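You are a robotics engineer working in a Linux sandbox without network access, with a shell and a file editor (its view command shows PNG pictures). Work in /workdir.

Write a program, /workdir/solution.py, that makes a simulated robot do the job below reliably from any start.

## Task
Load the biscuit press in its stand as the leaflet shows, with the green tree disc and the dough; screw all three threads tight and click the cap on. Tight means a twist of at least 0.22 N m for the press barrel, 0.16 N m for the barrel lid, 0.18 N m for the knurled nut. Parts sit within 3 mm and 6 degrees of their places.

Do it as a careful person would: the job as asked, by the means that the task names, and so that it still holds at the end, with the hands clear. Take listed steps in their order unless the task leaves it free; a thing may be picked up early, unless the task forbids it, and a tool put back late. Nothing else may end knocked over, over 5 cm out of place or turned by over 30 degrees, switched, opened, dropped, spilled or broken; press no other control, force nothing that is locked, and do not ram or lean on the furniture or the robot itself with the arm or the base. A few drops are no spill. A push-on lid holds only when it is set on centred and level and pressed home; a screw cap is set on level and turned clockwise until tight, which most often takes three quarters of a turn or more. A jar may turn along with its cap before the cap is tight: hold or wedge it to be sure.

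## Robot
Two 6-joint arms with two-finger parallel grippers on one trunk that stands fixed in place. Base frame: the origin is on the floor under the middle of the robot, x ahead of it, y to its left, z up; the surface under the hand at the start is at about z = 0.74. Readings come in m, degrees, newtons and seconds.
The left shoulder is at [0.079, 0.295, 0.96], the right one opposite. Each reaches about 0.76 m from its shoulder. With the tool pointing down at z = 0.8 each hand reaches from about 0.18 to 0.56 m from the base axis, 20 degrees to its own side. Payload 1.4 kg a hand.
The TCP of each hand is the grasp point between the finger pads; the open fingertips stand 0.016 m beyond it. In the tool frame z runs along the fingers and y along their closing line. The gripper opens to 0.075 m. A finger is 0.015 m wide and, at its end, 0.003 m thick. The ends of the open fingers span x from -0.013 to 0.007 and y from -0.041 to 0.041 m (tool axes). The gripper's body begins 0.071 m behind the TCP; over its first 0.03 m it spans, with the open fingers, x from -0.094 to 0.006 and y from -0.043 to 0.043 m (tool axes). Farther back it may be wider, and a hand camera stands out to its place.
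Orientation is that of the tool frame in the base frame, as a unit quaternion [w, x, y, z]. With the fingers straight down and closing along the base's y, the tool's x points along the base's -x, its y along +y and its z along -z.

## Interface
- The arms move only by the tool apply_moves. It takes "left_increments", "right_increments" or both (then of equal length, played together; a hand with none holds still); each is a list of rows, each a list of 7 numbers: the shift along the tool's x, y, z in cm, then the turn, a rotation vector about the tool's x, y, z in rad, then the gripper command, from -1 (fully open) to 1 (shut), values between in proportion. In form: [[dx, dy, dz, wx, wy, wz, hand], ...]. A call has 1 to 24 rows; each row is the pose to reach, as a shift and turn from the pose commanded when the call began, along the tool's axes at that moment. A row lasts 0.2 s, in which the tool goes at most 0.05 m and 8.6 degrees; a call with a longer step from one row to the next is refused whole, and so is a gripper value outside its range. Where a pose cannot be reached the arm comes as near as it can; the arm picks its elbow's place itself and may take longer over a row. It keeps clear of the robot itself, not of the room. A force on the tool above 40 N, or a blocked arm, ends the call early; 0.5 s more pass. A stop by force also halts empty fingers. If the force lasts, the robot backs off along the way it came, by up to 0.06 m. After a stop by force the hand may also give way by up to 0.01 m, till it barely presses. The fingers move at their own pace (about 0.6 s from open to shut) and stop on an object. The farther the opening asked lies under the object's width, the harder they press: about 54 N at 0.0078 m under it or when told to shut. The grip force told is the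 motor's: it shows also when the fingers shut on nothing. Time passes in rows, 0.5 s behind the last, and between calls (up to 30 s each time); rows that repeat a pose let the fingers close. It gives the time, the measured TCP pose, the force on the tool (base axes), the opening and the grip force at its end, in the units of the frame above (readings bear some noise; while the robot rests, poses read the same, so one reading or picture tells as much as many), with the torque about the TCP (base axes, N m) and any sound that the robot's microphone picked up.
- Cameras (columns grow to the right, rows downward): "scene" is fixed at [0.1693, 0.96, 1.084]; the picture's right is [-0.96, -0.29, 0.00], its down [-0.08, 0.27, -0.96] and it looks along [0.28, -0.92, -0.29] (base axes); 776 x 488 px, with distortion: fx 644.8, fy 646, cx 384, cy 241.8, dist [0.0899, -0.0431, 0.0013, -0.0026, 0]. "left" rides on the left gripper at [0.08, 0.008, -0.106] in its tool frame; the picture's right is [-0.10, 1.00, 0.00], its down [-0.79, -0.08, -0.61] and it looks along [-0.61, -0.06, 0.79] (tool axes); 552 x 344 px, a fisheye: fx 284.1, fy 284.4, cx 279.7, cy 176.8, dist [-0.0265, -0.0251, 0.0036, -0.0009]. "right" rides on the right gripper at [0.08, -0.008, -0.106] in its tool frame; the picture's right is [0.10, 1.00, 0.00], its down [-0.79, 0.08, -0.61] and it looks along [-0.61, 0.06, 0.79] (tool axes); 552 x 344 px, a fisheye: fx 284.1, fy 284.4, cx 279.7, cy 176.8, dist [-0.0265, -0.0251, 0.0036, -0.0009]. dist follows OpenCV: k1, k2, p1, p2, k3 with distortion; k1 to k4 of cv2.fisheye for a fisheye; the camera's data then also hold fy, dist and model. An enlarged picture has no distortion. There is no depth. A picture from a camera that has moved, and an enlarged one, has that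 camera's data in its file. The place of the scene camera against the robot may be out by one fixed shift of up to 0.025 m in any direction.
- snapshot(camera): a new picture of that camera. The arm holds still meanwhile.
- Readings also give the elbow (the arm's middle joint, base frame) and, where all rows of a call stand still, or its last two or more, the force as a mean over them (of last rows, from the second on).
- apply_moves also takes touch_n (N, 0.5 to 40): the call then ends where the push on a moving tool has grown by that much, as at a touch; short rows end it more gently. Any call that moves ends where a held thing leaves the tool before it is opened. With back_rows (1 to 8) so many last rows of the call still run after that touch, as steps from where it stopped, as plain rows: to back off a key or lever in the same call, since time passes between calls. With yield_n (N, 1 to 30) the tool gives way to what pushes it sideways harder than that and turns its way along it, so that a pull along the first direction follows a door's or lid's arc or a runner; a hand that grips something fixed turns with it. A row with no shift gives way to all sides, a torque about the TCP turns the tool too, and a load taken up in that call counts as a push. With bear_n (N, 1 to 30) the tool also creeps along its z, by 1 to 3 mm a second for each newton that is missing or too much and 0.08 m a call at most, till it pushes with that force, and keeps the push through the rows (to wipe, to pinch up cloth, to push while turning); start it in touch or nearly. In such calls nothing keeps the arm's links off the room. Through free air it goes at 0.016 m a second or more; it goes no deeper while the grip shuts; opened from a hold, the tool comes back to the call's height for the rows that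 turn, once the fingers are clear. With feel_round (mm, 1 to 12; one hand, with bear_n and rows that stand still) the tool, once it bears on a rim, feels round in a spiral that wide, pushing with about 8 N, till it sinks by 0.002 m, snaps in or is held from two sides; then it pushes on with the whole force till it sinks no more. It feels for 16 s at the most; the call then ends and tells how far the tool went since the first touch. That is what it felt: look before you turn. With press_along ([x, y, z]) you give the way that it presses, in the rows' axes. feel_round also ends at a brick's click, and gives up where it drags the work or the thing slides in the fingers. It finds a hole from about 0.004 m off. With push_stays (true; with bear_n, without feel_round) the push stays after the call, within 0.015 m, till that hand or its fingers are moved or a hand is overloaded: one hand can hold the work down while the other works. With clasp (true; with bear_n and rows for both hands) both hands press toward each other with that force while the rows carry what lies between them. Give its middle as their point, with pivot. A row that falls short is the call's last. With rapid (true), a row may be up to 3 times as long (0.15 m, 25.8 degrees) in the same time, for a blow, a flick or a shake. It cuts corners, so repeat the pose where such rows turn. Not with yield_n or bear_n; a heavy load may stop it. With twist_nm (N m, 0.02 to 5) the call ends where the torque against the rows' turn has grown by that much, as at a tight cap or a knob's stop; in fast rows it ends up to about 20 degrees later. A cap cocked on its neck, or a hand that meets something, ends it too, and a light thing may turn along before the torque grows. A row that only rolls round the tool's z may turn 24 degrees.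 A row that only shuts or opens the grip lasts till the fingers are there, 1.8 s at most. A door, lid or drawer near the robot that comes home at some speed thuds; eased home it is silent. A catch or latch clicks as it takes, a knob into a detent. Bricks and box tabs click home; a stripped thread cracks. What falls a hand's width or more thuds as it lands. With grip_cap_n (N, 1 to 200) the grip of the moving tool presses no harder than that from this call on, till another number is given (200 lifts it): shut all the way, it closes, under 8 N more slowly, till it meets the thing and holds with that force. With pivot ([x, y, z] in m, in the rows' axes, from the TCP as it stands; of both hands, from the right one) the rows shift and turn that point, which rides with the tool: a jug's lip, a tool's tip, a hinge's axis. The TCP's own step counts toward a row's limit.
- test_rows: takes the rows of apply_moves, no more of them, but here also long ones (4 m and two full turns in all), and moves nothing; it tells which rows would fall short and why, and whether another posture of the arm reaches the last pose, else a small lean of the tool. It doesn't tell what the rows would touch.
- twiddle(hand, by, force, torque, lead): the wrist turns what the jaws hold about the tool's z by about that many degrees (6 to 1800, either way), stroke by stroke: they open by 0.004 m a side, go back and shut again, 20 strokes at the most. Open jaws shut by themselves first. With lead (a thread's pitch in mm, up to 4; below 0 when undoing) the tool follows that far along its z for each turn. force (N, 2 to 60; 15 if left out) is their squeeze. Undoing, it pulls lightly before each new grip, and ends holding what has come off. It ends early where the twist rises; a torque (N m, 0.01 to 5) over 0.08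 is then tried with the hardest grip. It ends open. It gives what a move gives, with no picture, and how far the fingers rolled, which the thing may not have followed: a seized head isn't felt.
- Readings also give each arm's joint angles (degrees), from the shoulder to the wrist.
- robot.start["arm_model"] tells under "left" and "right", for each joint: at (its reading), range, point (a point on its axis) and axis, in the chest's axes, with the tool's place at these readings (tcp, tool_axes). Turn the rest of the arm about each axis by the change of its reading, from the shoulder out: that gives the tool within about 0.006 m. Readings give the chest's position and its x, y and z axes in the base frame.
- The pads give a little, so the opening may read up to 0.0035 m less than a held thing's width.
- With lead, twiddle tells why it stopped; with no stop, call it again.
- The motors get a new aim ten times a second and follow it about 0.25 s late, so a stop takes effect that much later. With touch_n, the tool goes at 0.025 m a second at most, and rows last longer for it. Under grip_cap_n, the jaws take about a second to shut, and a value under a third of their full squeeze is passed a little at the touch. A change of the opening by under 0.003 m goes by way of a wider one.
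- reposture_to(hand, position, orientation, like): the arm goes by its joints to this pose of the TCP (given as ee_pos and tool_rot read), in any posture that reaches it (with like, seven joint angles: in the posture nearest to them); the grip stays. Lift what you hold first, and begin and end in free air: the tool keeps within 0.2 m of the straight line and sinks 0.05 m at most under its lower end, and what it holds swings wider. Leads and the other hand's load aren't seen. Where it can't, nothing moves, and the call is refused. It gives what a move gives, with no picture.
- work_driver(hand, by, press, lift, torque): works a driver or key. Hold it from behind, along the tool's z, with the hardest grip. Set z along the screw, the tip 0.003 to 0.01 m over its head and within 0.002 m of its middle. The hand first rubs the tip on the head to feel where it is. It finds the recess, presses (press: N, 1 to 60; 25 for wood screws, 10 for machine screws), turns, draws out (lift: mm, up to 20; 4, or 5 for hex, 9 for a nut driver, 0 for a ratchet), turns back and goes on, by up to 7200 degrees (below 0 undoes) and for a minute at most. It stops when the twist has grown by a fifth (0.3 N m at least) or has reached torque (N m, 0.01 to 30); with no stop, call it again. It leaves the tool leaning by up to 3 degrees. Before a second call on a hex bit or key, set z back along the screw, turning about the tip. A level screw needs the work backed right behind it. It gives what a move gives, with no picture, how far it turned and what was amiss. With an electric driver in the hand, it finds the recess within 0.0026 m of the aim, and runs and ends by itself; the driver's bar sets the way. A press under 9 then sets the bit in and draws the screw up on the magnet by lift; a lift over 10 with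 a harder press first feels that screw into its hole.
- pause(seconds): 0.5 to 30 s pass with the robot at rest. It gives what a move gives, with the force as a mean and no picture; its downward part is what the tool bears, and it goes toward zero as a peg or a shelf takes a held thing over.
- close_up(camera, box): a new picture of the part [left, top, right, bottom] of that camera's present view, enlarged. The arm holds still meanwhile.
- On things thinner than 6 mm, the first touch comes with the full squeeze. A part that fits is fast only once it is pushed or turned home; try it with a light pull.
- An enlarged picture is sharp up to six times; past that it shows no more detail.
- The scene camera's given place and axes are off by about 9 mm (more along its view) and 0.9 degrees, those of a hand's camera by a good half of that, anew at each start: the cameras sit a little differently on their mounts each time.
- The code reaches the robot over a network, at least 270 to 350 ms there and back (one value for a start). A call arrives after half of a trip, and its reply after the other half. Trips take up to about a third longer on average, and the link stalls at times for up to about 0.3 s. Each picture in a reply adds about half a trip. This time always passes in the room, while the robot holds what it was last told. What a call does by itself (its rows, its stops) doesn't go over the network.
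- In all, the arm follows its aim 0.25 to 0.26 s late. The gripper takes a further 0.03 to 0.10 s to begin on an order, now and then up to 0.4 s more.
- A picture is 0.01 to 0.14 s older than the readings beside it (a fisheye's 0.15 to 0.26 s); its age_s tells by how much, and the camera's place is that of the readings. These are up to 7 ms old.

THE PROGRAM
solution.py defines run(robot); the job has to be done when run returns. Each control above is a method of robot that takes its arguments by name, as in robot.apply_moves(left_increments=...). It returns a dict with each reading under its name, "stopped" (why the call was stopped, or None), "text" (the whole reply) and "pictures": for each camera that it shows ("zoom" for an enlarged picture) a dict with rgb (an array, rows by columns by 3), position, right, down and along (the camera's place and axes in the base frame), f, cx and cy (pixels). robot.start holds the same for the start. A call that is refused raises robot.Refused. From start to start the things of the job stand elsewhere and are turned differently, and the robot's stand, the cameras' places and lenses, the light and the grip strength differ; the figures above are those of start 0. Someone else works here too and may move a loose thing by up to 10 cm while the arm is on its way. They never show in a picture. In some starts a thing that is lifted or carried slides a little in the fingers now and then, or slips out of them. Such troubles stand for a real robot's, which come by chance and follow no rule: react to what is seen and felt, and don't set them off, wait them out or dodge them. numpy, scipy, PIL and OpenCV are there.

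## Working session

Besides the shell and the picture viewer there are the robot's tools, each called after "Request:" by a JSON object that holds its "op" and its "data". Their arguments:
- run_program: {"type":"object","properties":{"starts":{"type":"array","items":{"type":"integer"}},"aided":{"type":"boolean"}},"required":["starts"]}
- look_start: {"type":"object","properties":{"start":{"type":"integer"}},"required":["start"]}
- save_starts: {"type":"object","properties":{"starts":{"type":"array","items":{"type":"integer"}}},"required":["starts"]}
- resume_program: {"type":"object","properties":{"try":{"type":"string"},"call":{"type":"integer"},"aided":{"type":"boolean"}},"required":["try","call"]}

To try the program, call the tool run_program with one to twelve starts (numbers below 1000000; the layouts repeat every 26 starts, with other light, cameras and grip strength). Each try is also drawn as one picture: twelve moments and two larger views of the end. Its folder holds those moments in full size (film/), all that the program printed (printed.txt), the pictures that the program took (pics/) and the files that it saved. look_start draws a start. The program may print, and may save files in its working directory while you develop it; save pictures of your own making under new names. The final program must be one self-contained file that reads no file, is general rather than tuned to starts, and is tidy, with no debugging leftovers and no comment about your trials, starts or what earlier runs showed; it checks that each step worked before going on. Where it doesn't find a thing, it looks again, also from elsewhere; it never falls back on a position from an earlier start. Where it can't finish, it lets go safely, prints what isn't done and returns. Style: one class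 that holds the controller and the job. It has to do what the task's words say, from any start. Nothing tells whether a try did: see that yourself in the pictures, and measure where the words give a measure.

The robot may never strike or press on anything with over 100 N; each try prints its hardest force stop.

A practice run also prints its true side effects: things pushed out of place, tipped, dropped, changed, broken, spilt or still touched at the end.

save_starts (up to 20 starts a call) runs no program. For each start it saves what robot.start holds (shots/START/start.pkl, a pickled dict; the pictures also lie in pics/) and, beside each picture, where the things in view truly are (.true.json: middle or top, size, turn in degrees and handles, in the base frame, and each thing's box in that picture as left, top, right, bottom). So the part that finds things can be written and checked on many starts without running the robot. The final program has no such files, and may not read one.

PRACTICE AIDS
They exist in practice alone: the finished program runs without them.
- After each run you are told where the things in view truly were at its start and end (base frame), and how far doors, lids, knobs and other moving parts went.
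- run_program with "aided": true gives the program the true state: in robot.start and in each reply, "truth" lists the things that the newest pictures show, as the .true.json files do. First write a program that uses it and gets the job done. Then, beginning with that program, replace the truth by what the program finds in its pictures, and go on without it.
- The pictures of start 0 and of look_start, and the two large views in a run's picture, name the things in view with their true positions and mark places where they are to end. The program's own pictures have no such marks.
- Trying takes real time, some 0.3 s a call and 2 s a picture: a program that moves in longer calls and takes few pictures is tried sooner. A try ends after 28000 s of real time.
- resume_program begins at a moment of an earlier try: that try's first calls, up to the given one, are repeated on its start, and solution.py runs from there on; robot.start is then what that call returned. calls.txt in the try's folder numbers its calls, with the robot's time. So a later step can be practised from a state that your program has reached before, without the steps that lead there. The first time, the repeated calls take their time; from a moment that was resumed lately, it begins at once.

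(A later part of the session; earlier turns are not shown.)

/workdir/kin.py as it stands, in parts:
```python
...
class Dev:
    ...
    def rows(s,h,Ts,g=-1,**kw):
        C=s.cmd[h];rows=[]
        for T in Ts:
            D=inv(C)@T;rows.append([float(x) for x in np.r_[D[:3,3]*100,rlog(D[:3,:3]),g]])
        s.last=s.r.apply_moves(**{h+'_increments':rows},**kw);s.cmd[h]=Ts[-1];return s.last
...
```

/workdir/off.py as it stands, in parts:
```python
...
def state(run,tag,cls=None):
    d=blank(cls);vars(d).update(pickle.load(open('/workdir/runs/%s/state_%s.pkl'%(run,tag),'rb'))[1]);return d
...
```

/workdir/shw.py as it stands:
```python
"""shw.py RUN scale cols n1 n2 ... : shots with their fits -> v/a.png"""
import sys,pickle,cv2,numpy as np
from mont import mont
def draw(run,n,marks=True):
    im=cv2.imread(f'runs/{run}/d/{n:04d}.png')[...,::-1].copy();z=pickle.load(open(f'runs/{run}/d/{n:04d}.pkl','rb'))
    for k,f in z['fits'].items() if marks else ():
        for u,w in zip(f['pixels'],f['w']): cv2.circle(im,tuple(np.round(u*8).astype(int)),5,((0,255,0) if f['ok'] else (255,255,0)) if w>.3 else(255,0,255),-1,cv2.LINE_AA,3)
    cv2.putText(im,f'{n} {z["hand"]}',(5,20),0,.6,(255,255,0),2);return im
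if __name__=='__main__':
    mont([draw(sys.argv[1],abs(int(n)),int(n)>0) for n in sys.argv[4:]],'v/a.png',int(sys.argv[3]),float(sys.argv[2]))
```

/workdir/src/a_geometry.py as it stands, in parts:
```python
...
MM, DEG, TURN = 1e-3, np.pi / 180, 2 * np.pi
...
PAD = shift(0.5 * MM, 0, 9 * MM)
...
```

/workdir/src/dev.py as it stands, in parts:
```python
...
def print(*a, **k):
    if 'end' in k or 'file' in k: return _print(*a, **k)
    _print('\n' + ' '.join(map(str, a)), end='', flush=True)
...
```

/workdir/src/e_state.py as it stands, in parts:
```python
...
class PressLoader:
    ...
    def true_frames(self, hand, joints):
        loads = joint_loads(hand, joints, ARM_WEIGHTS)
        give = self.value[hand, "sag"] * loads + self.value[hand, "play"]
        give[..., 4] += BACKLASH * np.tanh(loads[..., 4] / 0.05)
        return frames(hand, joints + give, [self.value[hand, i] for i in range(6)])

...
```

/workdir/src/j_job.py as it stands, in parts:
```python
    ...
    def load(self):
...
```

Request:
{"op": "run_program", "data": {"starts": [257,298,264,255,268,254,260,265,269,275,284,285], "aided": true}}

```text
start 257: the program ran to its end; ended at 1776 s after 765 calls; force stops 0; side effects: none; picture: runs/052_start257/film.png
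truly, at the start (base frame, m): filling stand middle [0.387, 0.12, 0.752], turned 7.0 degrees; disc ring middle [0.22, 0.244, 0.749], turned -165.0 degrees; tree disc middle [0.41, 0.347, 0.76], turned -101.0 degrees; chilled dough roll middle [0.316, 0.297, 0.758], turned 39.0 degrees; press plunger middle [0.468, -0.233, 0.807], turned -20.0 degrees; finger bar middle [0.388, -0.061, 0.744], turned 70.0 degrees; press barrel middle [0.316, 0.237, 0.785], turned 2.0 degrees; barrel lid middle [0.257, 0.051, 0.757], turned -92.0 degrees; knurled nut middle [0.587, -0.227, 0.746], turned -133.0 degrees; push cap middle [0.228, -0.088, 0.753], turned 142.0 degrees; heart disc middle [0.395, 0.271, 0.76], turned -101.0 degrees; disc rest middle [0.41, 0.347, 0.749], turned -101.0 degrees; dough coaster middle [0.258, 0.38, 0.743], turned -113.0 degrees; star disc middle [0.425, 0.424, 0.76], turned -101.0 degrees; biscuit press leaflet middle [0.66, 0.213, 0.873], turned -99.0 degrees
truly, at the end (base frame, m): filling stand middle [0.386, 0.128, 0.752], turned -14.0 degrees; disc ring middle [0.386, 0.128, 0.763], turned 104.0 degrees; tree disc middle [0.387, 0.127, 0.76], turned -168.0 degrees; chilled dough roll middle [0.383, 0.127, 0.795], turned -94.0 degrees; press plunger middle [0.386, 0.128, 0.895], turned 1.0 degrees; finger bar middle [0.385, 0.128, 0.863], turned 100.0 degrees; press barrel middle [0.386, 0.128, 0.808], turned 131.0 degrees; barrel lid middle [0.386, 0.128, 0.861], turned 119.0 degrees; knurled nut middle [0.386, 0.128, 0.873], turned -98.0 degrees; push cap middle [0.386, 0.128, 0.964], turned -100.0 degrees; dough coaster middle [0.258, 0.38, 0.743], turned -113.0 degrees; heart disc middle [0.395, 0.271, 0.76], turned -101.0 degrees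; star disc middle [0.425, 0.424, 0.76], turned -101.0 degrees; disc rest middle [0.41, 0.347, 0.749], turned -101.0 degrees; biscuit press leaflet middle [0.66, 0.213, 0.873], turned -99.0 degrees
calls 765 pics 191 real 2616 in calls 1911

start 298: the program ran to its end; ended at 1608 s after 688 calls; force stops 0; side effects: none; picture: runs/052_start298/film.png
truly, at the start (base frame, m): filling stand middle [0.527, 0.046, 0.752], turned 35.0 degrees; disc ring middle [0.242, 0.108, 0.749], turned -139.0 degrees; tree disc middle [0.338, 0.245, 0.76], turned -38.0 degrees; chilled dough roll middle [0.36, -0.042, 0.772], turned 122.0 degrees; press plunger middle [0.519, -0.13, 0.807], turned 11.0 degrees; finger bar middle [0.754, -0.304, 0.744], turned 64.0 degrees; press barrel middle [0.5, 0.213, 0.785], turned -54.0 degrees; barrel lid middle [0.529, -0.243, 0.757], turned 101.0 degrees; knurled nut middle [0.685, -0.214, 0.746], turned 110.0 degrees; push cap middle [0.406, -0.152, 0.753], turned -76.0 degrees; heart disc middle [0.4, 0.197, 0.76], turned -38.0 degrees; disc rest middle [0.338, 0.245, 0.749], turned -38.0 degrees; star disc middle [0.277, 0.294, 0.76], turned -38.0 degrees; dough coaster middle [0.159, 0.194, 0.743], turned -45.0 degrees; biscuit press leaflet middle [0.644, 0.32, 0.873], turned -48.0 degrees
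truly, at the end (base frame, m): filling stand middle [0.527, 0.047, 0.752], turned 35.0 degrees; disc ring middle [0.527, 0.047, 0.763], turned 152.0 degrees; tree disc middle [0.527, 0.046, 0.76], turned -29.0 degrees; chilled dough roll middle [0.528, 0.046, 0.795], turned 117.0 degrees; press plunger middle [0.528, 0.047, 0.895], turned 25.0 degrees; finger bar middle [0.79, -0.326, 0.744], turned -64.0 degrees; press barrel middle [0.527, 0.047, 0.808], turned 96.0 degrees; barrel lid middle [0.527, 0.047, 0.861], turned -45.0 degrees; knurled nut middle [0.685, -0.214, 0.746], turned 110.0 degrees; push cap middle [0.406, -0.152, 0.753], turned -76.0 degrees; star disc middle [0.277, 0.294, 0.76], turned -38.0 degrees; disc rest middle [0.338, 0.245, 0.749], turned -38.0 degrees; heart disc middle [0.4, 0.197, 0.76], turned -38.0 degrees; biscuit press leaflet middle [0.644, 0.32, 0.873], turned -48.0 degrees
calls 688 pics 160 real 1936 in calls 1506

start 264: the program ran to its end; ended at 2905 s after 1070 calls; force stops 0; side effects: none; picture: runs/052_start264/film.png
truly, at the start (base frame, m): filling stand middle [0.499, 0.074, 0.752], turned 48.0 degrees; disc ring middle [0.251, -0.029, 0.749], turned 4.0 degrees; tree disc middle [0.281, 0.238, 0.76], turned -32.0 degrees; chilled dough roll middle [0.272, 0.086, 0.772], turned -119.0 degrees; press plunger middle [0.473, -0.074, 0.807], turned 147.0 degrees; finger bar middle [0.596, -0.271, 0.744], turned 131.0 degrees; press barrel middle [0.502, 0.24, 0.785], turned -72.0 degrees; barrel lid middle [0.595, -0.111, 0.757], turned -161.0 degrees; knurled nut middle [0.693, -0.012, 0.746], turned -111.0 degrees; push cap middle [0.755, -0.137, 0.753], turned -9.0 degrees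; heart disc middle [0.347, 0.196, 0.76], turned -32.0 degrees; disc rest middle [0.281, 0.238, 0.749], turned -32.0 degrees; star disc middle [0.215, 0.28, 0.76], turned -32.0 degrees; dough coaster middle [0.159, 0.194, 0.743], turned -45.0 degrees
truly, at the end (base frame, m): filling stand middle [0.499, 0.075, 0.752], turned 47.0 degrees; disc ring middle [0.499, 0.075, 0.763], turned -75.0 degrees; chilled dough roll middle [0.5, 0.074, 0.795], turned -155.0 degrees; press plunger middle [0.499, 0.075, 0.895], turned 151.0 degrees; finger bar middle [0.5, 0.075, 0.863], turned 129.0 degrees; press barrel middle [0.499, 0.075, 0.808], turned 71.0 degrees; barrel lid middle [0.499, 0.075, 0.861], turned 43.0 degrees; knurled nut middle [0.499, 0.075, 0.873], turned -106.0 degrees; push cap middle [0.804, -0.14, 0.753], turned 121.0 degrees; star disc middle [0.215, 0.28, 0.76], turned -32.0 degrees; disc rest middle [0.281, 0.238, 0.749], turned -32.0 degrees; heart disc middle [0.347, 0.196, 0.76], turned -32.0 degrees; dough coaster middle [0.159, 0.194, 0.743], turned -45.0 degrees
calls 1070 pics 246 real 3609 in calls 2473

start 255: the program ran to its end; ended at 1900 s after 826 calls; force stops 0; side effects: none; picture: runs/052_start255/film.png
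truly, at the start (base frame, m): filling stand middle [0.6, -0.064, 0.752], turned -97.0 degrees; disc ring middle [0.343, 0.071, 0.749], turned 178.0 degrees; tree disc middle [0.501, 0.171, 0.76], turned -94.0 degrees; chilled dough roll middle [0.656, 0.157, 0.772], turned 101.0 degrees; press plunger middle [0.323, -0.109, 0.807], turned 69.0 degrees; finger bar middle [0.518, -0.356, 0.744], turned 7.0 degrees; press barrel middle [0.362, 0.372, 0.785], turned 113.0 degrees; barrel lid middle [0.472, -0.009, 0.757], turned 4.0 degrees; knurled nut middle [0.352, -0.448, 0.746], turned 9.0 degrees; push cap middle [0.626, -0.343, 0.753], turned 124.0 degrees; dough coaster middle [0.4, 0.275, 0.743], turned -90.0 degrees; heart disc middle [0.495, 0.093, 0.76], turned -94.0 degrees; star disc middle [0.506, 0.249, 0.76], turned -94.0 degrees; disc rest middle [0.501, 0.171, 0.749], turned -94.0 degrees
truly, at the end (base frame, m): filling stand middle [0.599, -0.063, 0.752], turned -99.0 degrees; disc ring middle [0.599, -0.063, 0.763], turned 139.0 degrees; tree disc middle [0.599, -0.062, 0.76], turned -142.0 degrees; chilled dough roll middle [0.598, -0.064, 0.795], turned 79.0 degrees; press plunger middle [0.599, -0.063, 0.895], turned 94.0 degrees; finger bar middle [0.6, -0.063, 0.863], turned -11.0 degrees; press barrel middle [0.599, -0.063, 0.808], turned -169.0 degrees; barrel lid middle [0.599, -0.063, 0.861], turned 171.0 degrees; knurled nut middle [0.599, -0.063, 0.873], turned 19.0 degrees; push cap middle [0.599, -0.063, 0.964], turned 153.0 degrees; dough coaster middle [0.4, 0.275, 0.743], turned -90.0 degrees; star disc middle [0.505, 0.249, 0.76], turned -94.0 degrees; disc rest middle [0.499, 0.172, 0.749], turned -95.0 degrees; heart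 disc middle [0.493, 0.093, 0.76], turned -94.0 degrees
calls 826 pics 193 real 2359 in calls 1959

start 268: the program ran to its end; ended at 2026 s after 857 calls; force stops 0; side effects: none; picture: runs/052_start268/film.png
truly, at the start (base frame, m): filling stand middle [0.52, -0.003, 0.752], turned 11.0 degrees; disc ring middle [0.393, 0.226, 0.749], turned -107.0 degrees; tree disc middle [0.522, 0.257, 0.76], turned -105.0 degrees; chilled dough roll middle [0.307, 0.224, 0.772], turned -54.0 degrees; press plunger middle [0.374, -0.224, 0.807], turned 52.0 degrees; finger bar middle [0.345, 0.012, 0.744], turned -33.0 degrees; press barrel middle [0.686, 0.071, 0.785], turned -77.0 degrees; barrel lid middle [0.364, 0.121, 0.757], turned 106.0 degrees; knurled nut middle [0.551, -0.205, 0.746], turned -60.0 degrees; push cap middle [0.525, -0.141, 0.753], turned -127.0 degrees; heart disc middle [0.502, 0.182, 0.76], turned -105.0 degrees; disc rest middle [0.522, 0.257, 0.749], turned -105.0 degrees; dough coaster middle [0.4, 0.375, 0.743], turned -90.0 degrees
truly, at the end (base frame, m): filling stand middle [0.522, 0.003, 0.752], turned -4.0 degrees; disc ring middle [0.522, 0.003, 0.763], turned 174.0 degrees; chilled dough roll middle [0.523, 0.005, 0.795], turned -95.0 degrees; press plunger middle [0.522, 0.003, 0.895], turned 76.0 degrees; finger bar middle [0.521, 0.003, 0.863], turned -77.0 degrees; press barrel middle [0.522, 0.003, 0.808], turned 67.0 degrees; barrel lid middle [0.522, 0.003, 0.861], turned -113.0 degrees; knurled nut middle [0.522, 0.003, 0.873], turned -44.0 degrees; push cap middle [0.522, 0.003, 0.964], turned -111.0 degrees; dough coaster middle [0.4, 0.375, 0.743], turned -90.0 degrees; star disc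 middle [0.543, 0.332, 0.76], turned -105.0 degrees; disc rest middle [0.522, 0.257, 0.749], turned -105.0 degrees; heart disc middle [0.502, 0.182, 0.76], turned -105.0 degrees
calls 857 pics 197 real 2830 in calls 2069

start 254: the program ran to its end; ended at 2009 s after 840 calls; force stops 0; side effects: none; picture: runs/052_start254/film.png
truly, at the start (base frame, m): filling stand middle [0.459, -0.099, 0.752], turned -176.0 degrees; disc ring middle [0.364, 0.044, 0.749], turned -66.0 degrees; tree disc middle [0.57, 0.16, 0.76], turned -90.0 degrees; chilled dough roll middle [0.493, 0.33, 0.772], turned 112.0 degrees; press plunger middle [0.314, -0.141, 0.807], turned -30.0 degrees; finger bar middle [0.377, -0.459, 0.744], turned -55.0 degrees; press barrel middle [0.476, 0.047, 0.785], turned -158.0 degrees; barrel lid middle [0.428, -0.266, 0.757], turned 145.0 degrees; knurled nut middle [0.319, -0.253, 0.746], turned 78.0 degrees; push cap middle [0.407, -0.341, 0.753], turned 175.0 degrees; dough coaster middle [0.4, 0.275, 0.743], turned -90.0 degrees; heart disc middle [0.57, 0.082, 0.76], turned -90.0 degrees; disc rest middle [0.57, 0.16, 0.749], turned -90.0 degrees; star disc middle [0.57, 0.238, 0.76], turned -90.0 degrees
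truly, at the end (base frame, m): filling stand middle [0.459, -0.098, 0.752], turned -176.0 degrees; disc ring middle [0.459, -0.098, 0.763], turned -58.0 degrees; tree disc middle [0.459, -0.1, 0.76], turned -90.0 degrees; chilled dough roll middle [0.459, -0.1, 0.795], turned 55.0 degrees; press plunger middle [0.459, -0.098, 0.895], turned -20.0 degrees; finger bar middle [0.459, -0.099, 0.863], turned 74.0 degrees; press barrel middle [0.459, -0.098, 0.808], turned -9.0 degrees; barrel lid middle [0.459, -0.098, 0.861], turned -33.0 degrees; knurled nut middle [0.459, -0.098, 0.873], turned 53.0 degrees; push cap middle [0.459, -0.098, 0.964], turned -161.0 degrees; dough coaster middle [0.4, 0.275, 0.743], turned -90.0 degrees; star disc middle [0.57, 0.238, 0.76], turned -90.0 degrees
calls 840 pics 192 real 2750 in calls 2105

start 260: the program ran to its end; ended at 1736 s after 770 calls; force stops 0; side effects: none; picture: runs/052_start260/film.png
truly, at the start (base frame, m): filling stand middle [0.421, 0.078, 0.752], turned 164.0 degrees; disc ring middle [0.31, 0.33, 0.749], turned -86.0 degrees; tree disc middle [0.523, 0.338, 0.76], turned -80.0 degrees; chilled dough roll middle [0.489, 0.523, 0.772], turned -20.0 degrees; press plunger middle [0.366, -0.205, 0.807], turned -42.0 degrees; finger bar middle [0.523, -0.134, 0.744], turned -121.0 degrees; press barrel middle [0.377, 0.243, 0.785], turned -148.0 degrees; barrel lid middle [0.592, 0.155, 0.757], turned -73.0 degrees; knurled nut middle [0.287, -0.14, 0.746], turned -178.0 degrees; push cap middle [0.37, -0.078, 0.753], turned -21.0 degrees; heart disc middle [0.536, 0.261, 0.76], turned -80.0 degrees; disc rest middle [0.523, 0.338, 0.749], turned -80.0 degrees; dough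 coaster middle [0.35, 0.475, 0.743], turned -90.0 degrees; star disc middle [0.51, 0.415, 0.76], turned -80.0 degrees
truly, at the end (base frame, m): filling stand middle [0.422, 0.086, 0.752], turned 149.0 degrees; disc ring middle [0.422, 0.086, 0.763], turned -93.0 degrees; tree disc middle [0.423, 0.086, 0.76], turned -100.0 degrees; chilled dough roll middle [0.422, 0.086, 0.795], turned -101.0 degrees; press plunger middle [0.422, 0.086, 0.895], turned -35.0 degrees; finger bar middle [0.422, 0.086, 0.863], turned -101.0 degrees; press barrel middle [0.422, 0.086, 0.808], turned -12.0 degrees; barrel lid middle [0.422, 0.086, 0.861], turned 82.0 degrees; knurled nut middle [0.422, 0.086, 0.873], turned 153.0 degrees; push cap middle [0.422, 0.086, 0.964], turned -11.0 degrees; dough coaster middle [0.35, 0.475, 0.743], turned -90.0 degrees; star disc middle [0.51, 0.415, 0.76], turned -80.0 degrees; disc rest middle [0.523, 0.338, 0.749], turned -80.0 degrees; heart disc middle [0.536, 0.261, 0.76], turned -80.0 degrees
calls 770 pics 183 real 2551 in calls 1912

start 265: the program ran to its end; ended at 1852 s after 805 calls; force stops 0; side effects: none; picture: runs/052_start265/film.png
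truly, at the start (base frame, m): filling stand middle [0.354, 0.041, 0.752], turned -120.0 degrees; disc ring middle [0.644, 0.292, 0.749], turned -164.0 degrees; tree disc middle [0.52, 0.31, 0.76], turned -90.0 degrees; chilled dough roll middle [0.361, 0.265, 0.772], turned -111.0 degrees; press plunger middle [0.497, -0.121, 0.807], turned 85.0 degrees; finger bar middle [0.382, -0.369, 0.744], turned 28.0 degrees; press barrel middle [0.282, 0.277, 0.785], turned -37.0 degrees; barrel lid middle [0.592, 0.093, 0.757], turned 70.0 degrees; knurled nut middle [0.501, -0.384, 0.746], turned -11.0 degrees; push cap middle [0.564, -0.01, 0.753], turned -20.0 degrees; heart disc middle [0.52, 0.232, 0.76], turned -90.0 degrees; disc rest middle [0.52, 0.31, 0.749], turned -90.0 degrees; dough coaster middle [0.35, 0.425, 0.743], turned -90.0 degrees; star disc middle [0.52, 0.388, 0.76], turned -90.0 degrees
truly, at the end (base frame, m): filling stand middle [0.349, 0.044, 0.752], turned -135.0 degrees; disc ring middle [0.349, 0.044, 0.763], turned 103.0 degrees; tree disc middle [0.349, 0.043, 0.76], turned -118.0 degrees; chilled dough roll middle [0.35, 0.044, 0.795], turned -138.0 degrees; press plunger middle [0.349, 0.044, 0.895], turned 96.0 degrees; finger bar middle [0.35, 0.044, 0.863], turned -38.0 degrees; press barrel middle [0.349, 0.044, 0.808], turned 95.0 degrees; barrel lid middle [0.349, 0.044, 0.861], turned -147.0 degrees; knurled nut middle [0.349, 0.044, 0.873], turned 13.0 degrees; push cap middle [0.349, 0.044, 0.964], turned -6.0 degrees; dough coaster middle [0.35, 0.425, 0.743], turned -90.0 degrees; star disc middle [0.52, 0.388, 0.76], turned -90.0 degrees; disc rest middle [0.52, 0.31, 0.749], turned -90.0 degrees; heart disc middle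 [0.52, 0.232, 0.76], turned -90.0 degrees
calls 805 pics 190 real 2688 in calls 1935

start 269: the program ran to its end; ended at 1886 s after 779 calls; force stops 0; side effects: none; picture: runs/052_start269/film.png
truly, at the start (base frame, m): filling stand middle [0.373, 0.029, 0.752], turned -144.0 degrees; disc ring middle [0.236, 0.211, 0.749], turned 8.0 degrees; tree disc middle [0.481, 0.267, 0.76], turned -90.0 degrees; chilled dough roll middle [0.204, 0.443, 0.772], turned -57.0 degrees; press plunger middle [0.432, -0.18, 0.807], turned -154.0 degrees; finger bar middle [0.358, -0.353, 0.744], turned -83.0 degrees; press barrel middle [0.391, 0.406, 0.785], turned -83.0 degrees; barrel lid middle [0.279, -0.155, 0.757], turned -73.0 degrees; knurled nut middle [0.234, -0.231, 0.746], turned -60.0 degrees; push cap middle [0.524, -0.16, 0.753], turned 170.0 degrees; heart disc middle [0.481, 0.189, 0.76], turned -90.0 degrees; disc rest middle [0.481, 0.267, 0.749], turned -90.0 degrees; dough coaster middle [0.3, 0.375, 0.743], turned -90.0 degrees; star disc middle [0.48, 0.345, 0.76], turned -90.0 degrees; biscuit press leaflet middle [0.714, -0.011, 0.873], turned -104.0 degrees
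truly, at the end (base frame, m): filling stand middle [0.374, 0.029, 0.752], turned -144.0 degrees; disc ring middle [0.374, 0.029, 0.763], turned -86.0 degrees; tree disc middle [0.373, 0.029, 0.76], turned -110.0 degrees; chilled dough roll middle [0.374, 0.03, 0.795], turned -86.0 degrees; press plunger middle [0.373, 0.029, 0.895], turned -134.0 degrees; finger bar middle [0.373, 0.029, 0.863], turned -38.0 degrees; press barrel middle [0.374, 0.029, 0.808], turned 21.0 degrees; barrel lid middle [0.374, 0.029, 0.861], turned 127.0 degrees; knurled nut middle [0.374, 0.029, 0.873], turned -47.0 degrees; push cap middle [0.373, 0.029, 0.964], turned -132.0 degrees; dough coaster middle [0.3, 0.375, 0.743], turned -90.0 degrees; star disc middle [0.48, 0.345, 0.76], turned -90.0 degrees; disc rest middle [0.481, 0.267, 0.749], turned -90.0 degrees; heart disc middle [0.481, 0.189, 0.76], turned -90.0 degrees
calls 779 pics 182 real 2671 in calls 1972

start 275: the program ran to its end; ended at 1876 s after 847 calls; force stops 0; side effects: none; picture: runs/052_start275/film.png
truly, at the start (base frame, m): filling stand middle [0.324, 0.039, 0.752], turned -10.0 degrees; disc ring middle [0.301, 0.241, 0.749], turned 159.0 degrees; tree disc middle [0.436, 0.314, 0.76], turned -107.0 degrees; chilled dough roll middle [0.383, 0.52, 0.772], turned -127.0 degrees; press plunger middle [0.517, -0.25, 0.807], turned 65.0 degrees; finger bar middle [0.493, -0.023, 0.744], turned -77.0 degrees; press barrel middle [0.575, 0.094, 0.785], turned 89.0 degrees; barrel lid middle [0.336, -0.13, 0.757], turned -34.0 degrees; knurled nut middle [0.216, -0.178, 0.746], turned 122.0 degrees; push cap middle [0.459, -0.135, 0.753], turned 41.0 degrees; heart disc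 middle [0.413, 0.239, 0.76], turned -107.0 degrees; disc rest middle [0.436, 0.314, 0.749], turned -107.0 degrees; dough coaster middle [0.3, 0.425, 0.743], turned -90.0 degrees; star disc middle [0.458, 0.388, 0.76], turned -107.0 degrees
truly, at the end (base frame, m): filling stand middle [0.324, 0.039, 0.752], turned -10.0 degrees; disc ring middle [0.324, 0.039, 0.763], turned 108.0 degrees; chilled dough roll middle [0.325, 0.04, 0.795], turned 158.0 degrees; press plunger middle [0.324, 0.039, 0.895], turned 113.0 degrees; finger bar middle [0.324, 0.039, 0.863], turned -125.0 degrees; press barrel middle [0.324, 0.039, 0.808], turned -83.0 degrees; barrel lid middle [0.324, 0.039, 0.861], turned 125.0 degrees; knurled nut middle [0.324, 0.039, 0.873], turned 172.0 degrees; push cap middle [0.324, 0.039, 0.964], turned 72.0 degrees; dough coaster middle [0.3, 0.425, 0.743], turned -90.0 degrees; star disc middle [0.458, 0.388, 0.76], turned -107.0 degrees; heart disc middle [0.413, 0.239, 0.76], turned -107.0 degrees; disc rest middle [0.436, 0.314, 0.749], turned -107.0 degrees
calls 847 pics 187 real 2622 in calls 1997

start 284: the program ran to its end; ended at 2170 s after 955 calls; force stops 0; side effects: none; picture: runs/052_start284/film.png
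truly, at the start (base frame, m): filling stand middle [0.634, 0.028, 0.752], turned 34.0 degrees; disc ring middle [0.431, -0.069, 0.749], turned 37.0 degrees; tree disc middle [0.659, 0.283, 0.76], turned -110.0 degrees; chilled dough roll middle [0.531, 0.445, 0.772], turned 172.0 degrees; press plunger middle [0.463, 0.125, 0.807], turned -102.0 degrees; finger bar middle [0.672, -0.389, 0.744], turned -39.0 degrees; press barrel middle [0.392, 0.225, 0.785], turned 14.0 degrees; barrel lid middle [0.376, -0.171, 0.757], turned 10.0 degrees; knurled nut middle [0.452, -0.203, 0.746], turned 63.0 degrees; push cap middle [0.385, -0.29, 0.753], turned 115.0 degrees; dough coaster middle [0.45, 0.375, 0.743], turned -90.0 degrees; heart disc middle [0.632, 0.209, 0.76], turned -110.0 degrees; disc rest middle [0.659, 0.283, 0.749], turned -110.0 degrees; star disc middle [0.685, 0.356, 0.76], turned -110.0 degrees
truly, at the end (base frame, m): filling stand middle [0.634, 0.028, 0.752], turned 34.0 degrees; disc ring middle [0.634, 0.028, 0.763], turned 31.0 degrees; chilled dough roll middle [0.632, 0.029, 0.795], turned 136.0 degrees; press plunger middle [0.633, 0.028, 0.895], turned -110.0 degrees; finger bar middle [0.634, 0.028, 0.863], turned 113.0 degrees; press barrel middle [0.634, 0.028, 0.808], turned 142.0 degrees; barrel lid middle [0.634, 0.028, 0.861], turned -139.0 degrees; knurled nut middle [0.634, 0.028, 0.873], turned 62.0 degrees; push cap middle [0.633, 0.028, 0.964], turned 150.0 degrees; dough coaster middle [0.45, 0.375, 0.743], turned -90.0 degrees
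calls 955 pics 215 real 2923 in calls 2270

start 285: the program ran to its end; ended at 1728 s after 754 calls; force stops 0; side effects: none; picture: runs/052_start285/film.png
truly, at the start (base frame, m): filling stand middle [0.543, 0.035, 0.752], turned -133.0 degrees; disc ring middle [0.375, 0.113, 0.749], turned -58.0 degrees; tree disc middle [0.598, 0.315, 0.76], turned -73.0 degrees; chilled dough roll middle [0.386, 0.261, 0.772], turned -76.0 degrees; press plunger middle [0.29, -0.238, 0.807], turned -110.0 degrees; finger bar middle [0.548, -0.229, 0.744], turned 16.0 degrees; press barrel middle [0.3, 0.239, 0.785], turned 60.0 degrees; barrel lid middle [0.332, -0.041, 0.757], turned -116.0 degrees; knurled nut middle [0.507, -0.311, 0.746], turned -149.0 degrees; push cap middle [0.381, -0.125, 0.753], turned 96.0 degrees; dough coaster middle [0.35, 0.425, 0.743], turned -90.0 degrees; heart disc middle [0.621, 0.241, 0.76], turned -73.0 degrees; disc rest middle [0.598, 0.315, 0.749], turned -73.0 degrees; star disc middle [0.575, 0.39, 0.76], turned -73.0 degrees
truly, at the end (base frame, m): filling stand middle [0.543, 0.035, 0.752], turned -133.0 degrees; disc ring middle [0.543, 0.035, 0.763], turned -75.0 degrees; chilled dough roll middle [0.545, 0.035, 0.795], turned -102.0 degrees; press plunger middle [0.544, 0.035, 0.895], turned -63.0 degrees; finger bar middle [0.544, 0.035, 0.863], turned -41.0 degrees; press barrel middle [0.543, 0.035, 0.808], turned -167.0 degrees; barrel lid middle [0.543, 0.035, 0.861], turned 86.0 degrees; knurled nut middle [0.543, 0.035, 0.873], turned -160.0 degrees; push cap middle [0.544, 0.035, 0.964], turned 102.0 degrees; dough coaster middle [0.35, 0.425, 0.743], turned -90.0 degrees;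 star disc middle [0.575, 0.39, 0.76], turned -73.0 degrees; disc rest middle [0.598, 0.315, 0.749], turned -73.0 degrees
calls 754 pics 185 real 2256 in calls 1813
```

```bash
cd /workdir; for r in runs/052_start*; do echo "== $r"; grep -hE "^XX|Trying|Not done|cannot|felt|loaded" $r/log.txt | sed 's/\.0//g' | cut -c1-150 | tr '\n' ';'; echo; done
```

```text
== runs/052_start254
XX skew -0.3 [-176, -8, -32, 95, 78];XX off by -20;XX skew -18.7 [-176, -8, -32, 94, 138];XX skew -0.1 [-176, -8, -32, 76, 138];XX skew 21 [-176, -9, -33, 74, 54];XX skew -48.8 [-176, -4, 37, 144, 124];XX skew -0.1 [-176, -9, -12, 95, 76];XX skew 21.3 [-176, -9, -33, 74, 53];XX skew -48.7 [-176, -4, 37, 144, 123];XX skew 0.1 [-176, -9, -11, 95, 75];XX skew 21.7 [-176, -9, -33, 73, 52];Not done: the bar is clamped askew.;
== runs/052_start255
Trying again: the ring slipped out of the fingers.;Trying again: the disc slipped out of the fingers.;XX off by -19;XX skew 18.2 [-99, -168, 172, -26, 9];XX skew 0.8 [-99, -168, 172, -8, 9];Trying again: the nut is not where it was.;XX skew 2.2 [-99, -168, 172, -10, 100];XX skew 3.6 [-99, -169, 171, -11, 18];The press is loaded, its three threads are tight and the cap has clicked on.;
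== runs/052_start257
XX skew -0.6 [6, 154, 142, 98, -133];Trying again: the nut slipped out of the fingers.;XX off by 27;XX skew 27.1 [6, 154, 142, 98, 40];XX skew 0.2 [6, 154, 142, 125, 40];XX skew -26 [6, 153, 141, 123, -76];XX skew -90 [6, 158, -155, -173, -11];It cannot be seen which way the bar points.;XX skew 0 [-14, 132, 120, 101, -97];XX skew -3.6 [-14, 131, 119, 100, -99];The press is loaded, its three threads are tight and the cap has clicked on.;
== runs/052_start260
Trying again: the ring is not where it was.;XX skew -0.1 [164, 5, 100, -105, -178];XX off by 23;XX skew 22.4 [164, 5, 100, -105, -76];XX skew 0.5 [164, 5, 100, -82, -76];XX skew -20.8 [164, 4, 98, -85, 170];XX skew -75.4 [164, 9, 153, -30, -135];XX skew -1.9 [149, -12, 82, -101, 154];XX skew -0.8 [149, -12, 82, -102, 153];The press is loaded, its three threads are tight and the cap has clicked on.;
== runs/052_start264
XX off by -18;XX skew 19 [47, 72, 45, 120, -111];XX skew 1.3 [47, 75, 53, 137, -111];XX skew 4.9 [47, 72, 50, 133, 3];XX skew 0.3 [47, 72, 50, 138, 3];XX skew 7.2 [47, 71, 44, 131, -103];XX skew -62.3 [47, 76, 113, -160, -33];XX skew -0.8 [47, 71, 52, 139, -94];XX skew 7.8 [47, 71, 43, 130, -105];XX skew -61 [47, 76, 113, -161, -35];XX skew -1.6 [47, 71, 53, 140, -95];XX skew 8.4 [47, 71, 43, 129, -106];Trying again: the fingers missed the cap.;Trying again: no grip on the cap can bring it to its place.;Trying again: no grip on the cap can bring it to its place.;Trying again: no grip on the cap can bring it to its place.;Trying again: no grip on the cap can bring it to its place.;Trying again: no grip on the cap can bring it to its place.;Trying again: no grip on the cap can bring it to its place.;Not done: the bar is clamped askew; the cap could not be put in its place, so that cap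 could not be mounted.;
== runs/052_start265
XX skew -0.5 [-121, 111, -131, -29, -11];XX off by 10;XX skew 11.8 [-121, 111, -131, -31, 91];XX skew 0.5 [-121, 111, -131, -20, 91];XX skew -8 [-121, 110, -132, -22, 29];XX skew -77.6 [-121, 115, -62, 48, 98];XX skew 6.7 [-131, 100, -142, -32, 19];Trying again: the bar is not where it was.;XX skew 2 [-131, 100, -142, -32, 19];XX skew -6.5 [-131, 99, -143, -33, 17];XX skew -85.5 [-131, 104, -63, 46, 97];XX skew -3.4 [-133, 97, -146, -36, 15];XX skew -3.2 [-134, 97, -146, -36, 15];XX skew -5.7 [-135, 95, -147, -38, 12];Not done: the bar is clamped askew.;
== runs/052_start268
Trying again: the barrel is not where it was.;XX skew -0.5 [11, 83, -97, -78, -60];XX off by 20;XX skew 19.5 [11, 83, -97, -78, 80];XX skew -0 [11, 83, -97, -59, 80];XX skew -18.3 [11, 82, -98, -60, -26];XX skew -68 [11, 87, -48, -11, 24];XX skew -3.7 [-2, 68, -111, -74, -40];XX skew -3.3 [-2, 68, -111, -74, -40];XX skew -3.8 [-2, 69, -111, -74, -40];XX skew 7.6 [-4, 67, -113, -76, -44];XX skew -61.4 [-4, 72, -44, -8, 25];XX skew -1 [-4, 67, -104, -68, -35];XX skew 13.2 [-4, 67, -113, -77, -44];Not done: the bar is clamped askew.;
== runs/052_start269
XX skew -0.2 [-144, 22, 128, -52, -60];XX off by 18;XX skew 17 [-144, 23, 128, -52, 28];XX skew -0 [-144, 23, 129, -35, 28];XX skew -16.6 [-144, 22, 128, -36, -43];XX skew 84.1 [-144, 27, -153, 43, 37];XX skew 0.5 [-144, 27, -69, 127, 120];XX skew -15.4 [-144, 21, 127, -37, -47];XX skew 84.9 [-144, 26, -153, 43, 34];XX skew -1 [-144, 26, -69, 127, 118];XX skew -14.5 [-144, 21, 127, -38, -48];Not done: the bar is clamped askew.;
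== runs/052_start275
XX skew 0.5 [-10, -82, 126, -99, 122];XX off by -26;XX skew -25 [-10, -82, 126, -99, -113];XX skew -1.4 [-10, -82, 126, -123, -113];XX skew 25.6 [-10, -83, 125, -124, 175];XX skew -48.9 [-10, -77, -160, -50, -111];XX skew -0 [-10, -82, 151, -99, -160];XX skew 26.3 [-10, -83, 125, -125, 173];XX skew -48.2 [-10, -78, -161, -51, -112];XX skew 0 [-10, -83, 151, -98, -160];XX skew 27.1 [-10, -83, 124, -126, 172];Not done: the bar is clamped askew.;
== runs/052_start284
XX skew -0.4 [34, 144, -137, 126, 63];XX off by -8;XX skew -9.7 [34, 144, -138, 126, 155];XX skew 1.4 [34, 144, -138, 115, 155];XX skew 10.8 [34, 143, -138, 114, 65];XX skew -34.8 [34, 147, -93, 159, 111];XX skew -0.7 [34, 143, -127, 126, 77];XX skew 11 [34, 143, -139, 114, 64];XX skew -43.7 [34, 148, -84, 168, 119];XX skew -0.4 [34, 143, -127, 125, 76];XX skew 11.8 [34, 142, -139, 113, 62];Not done: the bar is clamped askew.;
== runs/052_start285
XX off by 13;XX skew -12.9 [-133, -166, 87, -29, -149];XX skew -0.2 [-133, -166, 87, -42, -149];XX skew 3 [-133, -166, 87, -43, -99];XX skew -1.8 [-133, -166, 87, -40, -99];XX skew 0.1 [-133, -167, 86, -42, -160];The press is loaded, its three threads are tight and the cap has clicked on.;
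== runs/052_start298
Trying again: the fingers missed the bar.;Trying again: no grip on the bar can bring it to its place.;Trying again: no grip on the bar can bring it to its place.;Trying again: no grip on the bar can bring it to its place.;Trying again: no grip on the bar can bring it to its place.;Trying again: no grip on the bar can bring it to its place.;Trying again: no grip on the bar can bring it to its place.;Not done: the bar could not be put in its place, so that bar, nut, cap could not be mounted.;
```

```bash
cd /workdir; awk '/checkpoint bar call/,/no grip/' runs/052_start298/log.txt | cut -c1-170 | head -16; awk '/checkpoint cap call/,/no grip/' runs/052_start264/log.txt | cut -c1-170 | head -16; echo; grep -E "^(PICK (bar|cap|nut).* at \[ ?(6[89]|7)|DRAG (bar|nut).* at \[ ?(6[89]|7))" -A4 runs/04[0-9]*/log.txt runs/05*/log.txt | grep -E "PICK|DRAG| s[0-9]|Trying" | sed 's/runs.//; s/log.txt//' | cut -c1-150 | tail -60
```

```text
== checkpoint bar call 400 time 805.3 real 887
   #403r bar 0.60/2/2.9
   #404 wide right
DRAG bar right cost 10.1 pitch 60 elbow 46 at [ 756.92 -304.42  739.98] way [-65.78  23.94]
   #407r bar 0.53/6/3.7 s1.5
   #411 turn 1 dz 0.3 twist 1.32 w 0.0 top 103.4 pad [ 220.9 -351.2   11.2] [3.6, 0.4, 1.2]
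   #412 turn 0 dz 0.4 twist 0.49 w 0.0 top 103.4 pad [ 156.1 -331.3   11.6] [1.9, -0.9, 1.2]
   #418 wide right bar
   #419r bar 0.65/1/2.0
   #421r bar 0.61/1/2.8
   #422 wide right
PICK bar right cost 10.5 pitch 51 at [ 695.14 -284.43  739.96] tilt 0 VIA [0.36 0.09]
   #424r bar 0.64/1/1.0
   #427r bar 0.57/1/1.2 s6.4 s2.7 s1.5
Trying again: the fingers missed the bar.
   #439 wide right bar
== checkpoint cap call 813 time 1905.6 real 2634
   #816r cap 0.86/0/1.1
   #817 wide right
PICK cap right cost 21.3 pitch 57 at [ 754.14 -138.39  739.97] tilt 0 VIA [ 0.38 -0.03]
   #819r cap 0.78/0/0.3
   #822r cap 0.65/1/1.4 s10.0 s4.2 s7.3 s1.7
Trying again: the fingers missed the cap.
   #835 wide right cap
   #836r cap 0.82/0/0.5
   #838r cap 0.84/0/1.3
   #839 wide right
Trying again: no grip on the cap can bring it to its place.

040_start90/:DRAG bar right cost 11.1 pitch 54 elbow 34 at [ 757.93 -304.64  739.99] way [-70.   0.]
040_start90/:DRAG bar right cost 11.5 pitch 54 elbow 33 at [ 757.52 -305.34  740.01] way [-65.78  23.94]
041_start90/:DRAG bar right cost 9.8 pitch 60 elbow 51 at [ 757.88 -304.61  739.99] way [-65.78  23.94]
041_start90/:PICK bar right cost 10.5 pitch 51 at [ 696.76 -281.82  740.  ] tilt 0 VIA [0.37 0.06]
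044_start116/:DRAG bar right cost 9.6 pitch 60 elbow 52 at [ 754.97 -305.01  739.96] way [-65.78  23.94]
044_start116/:DRAG bar right cost 8.9 pitch 50 elbow 53 at [ 695.56 -284.55  739.97] way [-37.59 -13.68]
044_start116/:PICK nut right cost 2.6 pitch 48 at [ 686.08 -214.64  739.97] tilt 0 
044_start116/-   #468r nut 0.82/1/1.1 s2.9
047_start164/:PICK barrel left cost 0.4 pitch 58 at [685.49  71.22 739.94] tilt 0 
047_start164/-   #130l barrel 0.33/1/1.5 s3.6 s2.0
049_start194/:DRAG bar right cost 9.5 pitch 60 elbow 49 at [ 756.34 -304.5   740.  ] way [-65.78  23.94]
049_start194/-   #432r bar 0.61/4/3.2 s3.3
049_start194/:DRAG bar right cost 8.9 pitch 40 elbow 49 at [ 696.18 -283.6   739.99] way [-65.78 -23.94]
049_start194/-   #450r bar 0.70/1/1.9 s4.8 s1.9
049_start194/:PICK nut right cost 2.5 pitch 48 at [ 686.92 -214.41  739.97] tilt 0 
049_start194/-   #552r nut 0.78/1/1.3 s5.2 s2.4
049_start199/:PICK cap right cost 0.9 pitch 52 at [ 733.21 -331.45  740.01] tilt 0 
049_start199/-   #606r cap 0.63/0/0.2 s1.9
049_start220/:DRAG bar right cost 9.5 pitch 60 elbow 49 at [ 754.86 -305.31  739.95] way [-65.78  23.94]
049_start220/-   #404r bar 0.63/1/2.2 s2.5
049_start220/:PICK bar right cost 10.5 pitch 51 at [ 695.76 -285.05  740.  ] tilt 0 VIA [0.35 0.08]
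049_start220/-   #424r bar 0.54/1/0.8 s5.3 s0.7 s1.2
049_start220/:PICK nut right cost 2.5 pitch 48 at [ 684.04 -215.97  739.96] tilt 0 
049_start220/-   #493r nut 0.80/1/1.2 s3.9 s2.2
051_start238/:DRAG nut right cost 7.8 pitch 50 elbow 51 at [693.82 -13.81 739.94] way [-20.   -34.64]
051_start238/-   #459r nut 0.82/0/0.7 s4.0 s1.5
051_start238/:PICK cap right cost 23.0 pitch 57 at [ 754.89 -139.33  739.97] tilt 0 VIA [ 0.5  -0.15]
051_start238/-Trying again: the cap is not where it was.
051_start246/:DRAG bar right cost 9.4 pitch 60 elbow 50 at [ 753.93 -305.67  739.99] way [-65.78  23.94]
051_start246/-   #408r bar 0.64/1/1.6 s2.7
051_start246/:DRAG bar right cost 8.9 pitch 40 elbow 51 at [ 692.71 -285.47  740.04] way [-70.   0.]
051_start246/-   #426r bar 0.60/1/1.9 s4.4 s3.3 s2.1
051_start246/:PICK nut right cost 2.5 pitch 48 at [ 686.04 -215.79  739.96] tilt 0 
051_start246/-   #618r nut 0.79/1/1.2 s2.9
051_start272/:DRAG bar right cost 9.7 pitch 60 elbow 47 at [ 756.59 -305.61  740.  ] way [-65.78  23.94]
051_start272/-   #432r bar 0.58/4/2.9 s6.2 s1.4
051_start272/:DRAG bar right cost 8.9 pitch 40 elbow 49 at [ 694.21 -286.24  739.96] way [-70.   0.]
051_start272/-   #451r bar 0.64/2/2.0 s2.7
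051_start272/:PICK nut right cost 2.5 pitch 48 at [ 686.88 -215.5   739.97] tilt 0 
051_start272/-   #555r nut 0.80/1/1.2 s4.9 s3.8 s1.2
052_start264/:DRAG nut right cost 7.8 pitch 50 elbow 51 at [693.44 -13.2  739.97] way [-20.   -34.64]
052_start264/-   #522r nut 0.83/1/1.5 s3.3 s3.1
052_start264/:PICK cap right cost 21.3 pitch 57 at [ 754.14 -138.39  739.97] tilt 0 VIA [ 0.38 -0.03]
052_start264/-   #822r cap 0.65/1/1.4 s10.0 s4.2 s7.3 s1.7
052_start264/-Trying again: the fingers missed the cap.
052_start268/:PICK barrel left cost 0.4 pitch 58 at [685.31  71.72 739.94] tilt 0 
052_start268/-Trying again: the barrel is not where it was.
052_start298/:DRAG bar right cost 10.1 pitch 60 elbow 46 at [ 756.92 -304.42  739.98] way [-65.78  23.94]
052_start298/-   #407r bar 0.53/6/3.7 s1.5
052_start298/:PICK bar right cost 10.5 pitch 51 at [ 695.14 -284.43  739.96] tilt 0 VIA [0.36 0.09]
052_start298/-   #427r bar 0.57/1/1.2 s6.4 s2.7 s1.5
052_start298/-Trying again: the fingers missed the bar.
```

```bash
cd /workdir; cat > c74.py <<'E'
from off import *
for r, tag, a, b in (('052_start298', 'bar', 423, 434), ('052_start264', 'cap', 818, 830)):
    d = state(r, tag)
    for x in pickle.load(open('runs/%s/rows.pkl' % r, 'rb')):
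        if a <= x['n'] <= b:
            h = x['hand']; T = d.true_frames(h, x['q'])[6] @ PAD; R = x['reply']
            print(x['n'], x['by'], len(x['aims']), (x['q'] / DEG).round(1), 'aim-q', ((x['aims'][-1] - x['q']) / DEG).round(1), (T[:3, 3] * 1e3).round(1), R[h + '_force'], R[h + '_grip_width'], R['time'])
    for f in sorted(glob.glob('runs/%s/d/*.pkl' % r)):
        if a <= int(f[-8:-4]) <= b + 7: print(f[-9:], pickle.load(open(f, 'rb'))['truth'][tag]['centre'], pickle.load(open(f, 'rb'))['truth'][tag]['yaw'])
E
python3 c74.py; python3 shw.py 052_start298 1.0 3 -424 -427 -440
```

```text
423 drive 10 [-10.5  63.2  57.8  24.6  55.8 -34.3] aim-q [-0.3  0.7 -0.  -0.2 -0.2 -0.5] [ 654.5 -341.8  809.3] [-3.0, 0.5, 0.8] 0.0752 874.4
425 grip 1 [-10.5  63.2  57.8  24.6  55.8 -34.3] aim-q [-0.3  0.7 -0.1 -0.3 -0.3 -0.5] [ 654.5 -341.9  809.4] [-1.8, 0.5, 0.8] 0.0601 876.3
426 drive 9 [ -8.9  71.4  50.8  23.   56.7 -33.1] aim-q [ 0.3  0.8 -0.1 -0.7  0.3  0.3] [ 668.3 -328.8  768.5] [-4.0, -0.3, 0.6] 0.0601 878.9
428 drive 3 [ -8.7  73.   49.2  22.8  56.8 -32.9] aim-q [ 0.3  0.6  0.1 -0.6  0.5  0.4] [ 671.4 -327.3  762.1] [-5.5, 0.1, 0.7] 0.0601 881.0
429 drive 10 [ -8.2  75.5  46.   22.4  57.3 -32.2] aim-q [ 0.2  0.8  0.3 -0.2  0.2 -0. ] [ 679.  -324.   755.3] [-0.9, 0.0, 1.1] 0.0601 883.8
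430 drive 10 [ -8.5  75.1  48.1  21.3  56.8 -32.4] aim-q [ 0.5  1.2 -1.8  0.9  0.7  0.2] [ 674.2 -326.1  749.5] [-6.4, 1.0, 1.8] 0.0601 886.8
431 drive 10 [ -8.5  75.   47.6  21.9  57.  -32.6] aim-q [ 0.5  1.4 -1.2  0.4  0.6  0.4] [ 675.3 -326.7  752.6] [-0.2, 0.5, 0.3] 0.0601 889.6
432 grip 1 [ -8.5  75.2  47.6  21.5  57.2 -32.3] aim-q [ 0.4  1.  -1.   0.5  0.3  0.1] [ 675.6 -326.6  750.6] [-2.0, -0.1, 0.6] 0.0 891.0
433 let_go 1 [ -8.5  75.5  47.   22.2  57.2 -32.4] aim-q [ 0.4  0.7 -0.4 -0.1  0.3  0.2] [ 675.2 -326.4  750.1] [-1.3, 0.9, 0.7] 0.0181 892.2
434 drive 13 [-10.5  63.2  58.6  24.1  56.4 -34.2] aim-q [-0.4 -1.  -0.   0.7 -0.9 -0.5] [ 652.3 -343.8  803.7] [2.5, -0.2, -0.2] 0.0181 895.6
/0424.pkl [0.694, -0.283, 0.744] 62.0
/0427.pkl [0.694, -0.283, 0.744] 62.0
/0440.pkl [0.79, -0.326, 0.744] -64.0
w0439.pkl [0.79, -0.326, 0.744] -64.0
818 drive 10 [14.  67.3 54.3  3.9 93.4  6.3] aim-q [ 0.4  0.7 -0.3 -0.8  0.9  0.5] [ 716.6 -143.4  813.1] [-5.7, -2.0, 0.8] 0.0746 1950.0
820 grip 1 [14.1 67.5 54.   3.9 93.8  6.4] aim-q [ 0.2  0.6 -0.  -0.6  0.3  0.4] [ 717.4 -142.7  813.5] [-3.7, -0.9, 0.9] 0.0595 1951.8
821 drive 15 [13.8 80.1 36.6  8.6 93.8  6.5] aim-q [-0.3 -0.2  2.  -1.3 -0.1 -0.1] [ 739.9 -142.1  777.2] [2.8, -0.1, -0.1] 0.0595 1955.7
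823 drive 4 [13.8 82.2 33.3  9.2 93.8  6.1] aim-q [ 0.2  0.1  1.6 -1.3 -0.1 -0.1] [ 744.4 -140.6  775.3] [1.0, -0.7, -0.2] 0.0595 1958.0
824 drive 10 [13.9 89.7 22.1 13.7 93.8  6.3] aim-q [ 0.3 -1.8  3.6 -2.3  0.3  0.3] [ 746.7 -138.5  753.2] [-2.7, -0.3, 0.0] 0.0595 1960.9
825 drive 10 [13.7 87.  25.5 12.1 93.4  6.2] aim-q [ 0.5  1.   0.2 -0.7  0.6  0.4] [ 749.  -139.5  766.4] [-4.2, -1.4, 1.4] 0.0595 1963.7
826 drive 10 [13.7 86.1 26.8 11.2 93.8  6.4] aim-q [ 0.5  1.9 -1.1  0.2  0.2  0.3] [ 750.1 -140.5  769.9] [-1.5, -1.0, 1.0] 0.0595 1966.6
827 drive 10 [13.8 86.6 27.  11.1 93.8  6.4] aim-q [ 0.4  1.4 -1.3  0.3  0.3  0.3] [ 748.1 -140.1  763.4] [-1.5, -0.8, 0.4] 0.0595 1969.4
828 grip 1 [13.8 87.  26.  11.6 93.8  6.4] aim-q [ 0.4  0.8 -0.  -0.4  0.3  0.3] [ 748.6 -139.9  763.7] [-1.7, -1.1, 0.4] 0.0 1970.8
829 let_go 1 [13.8 87.5 25.1 12.1 93.8  6.4] aim-q [ 0.4  0.4  0.8 -0.8  0.3  0.3] [ 749.  -139.7  763.6] [-0.8, -0.9, 0.1] 0.0179 1972.1
830 drive 23 [14.  68.1 52.2  4.7 93.7  6.4] aim-q [ 0.3 -1.7  2.1 -1.6  0.4  0.4] [ 721.  -143.1  816.3] [6.1, 1.5, -0.7] 0.0179 1977.7
/0819.pkl [0.755, -0.137, 0.753] -9.0
/0822.pkl [0.755, -0.137, 0.753] -9.0
/0836.pkl [0.804, -0.14, 0.753] 121.0
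w0835.pkl [0.804, -0.14, 0.753] 121.0
```

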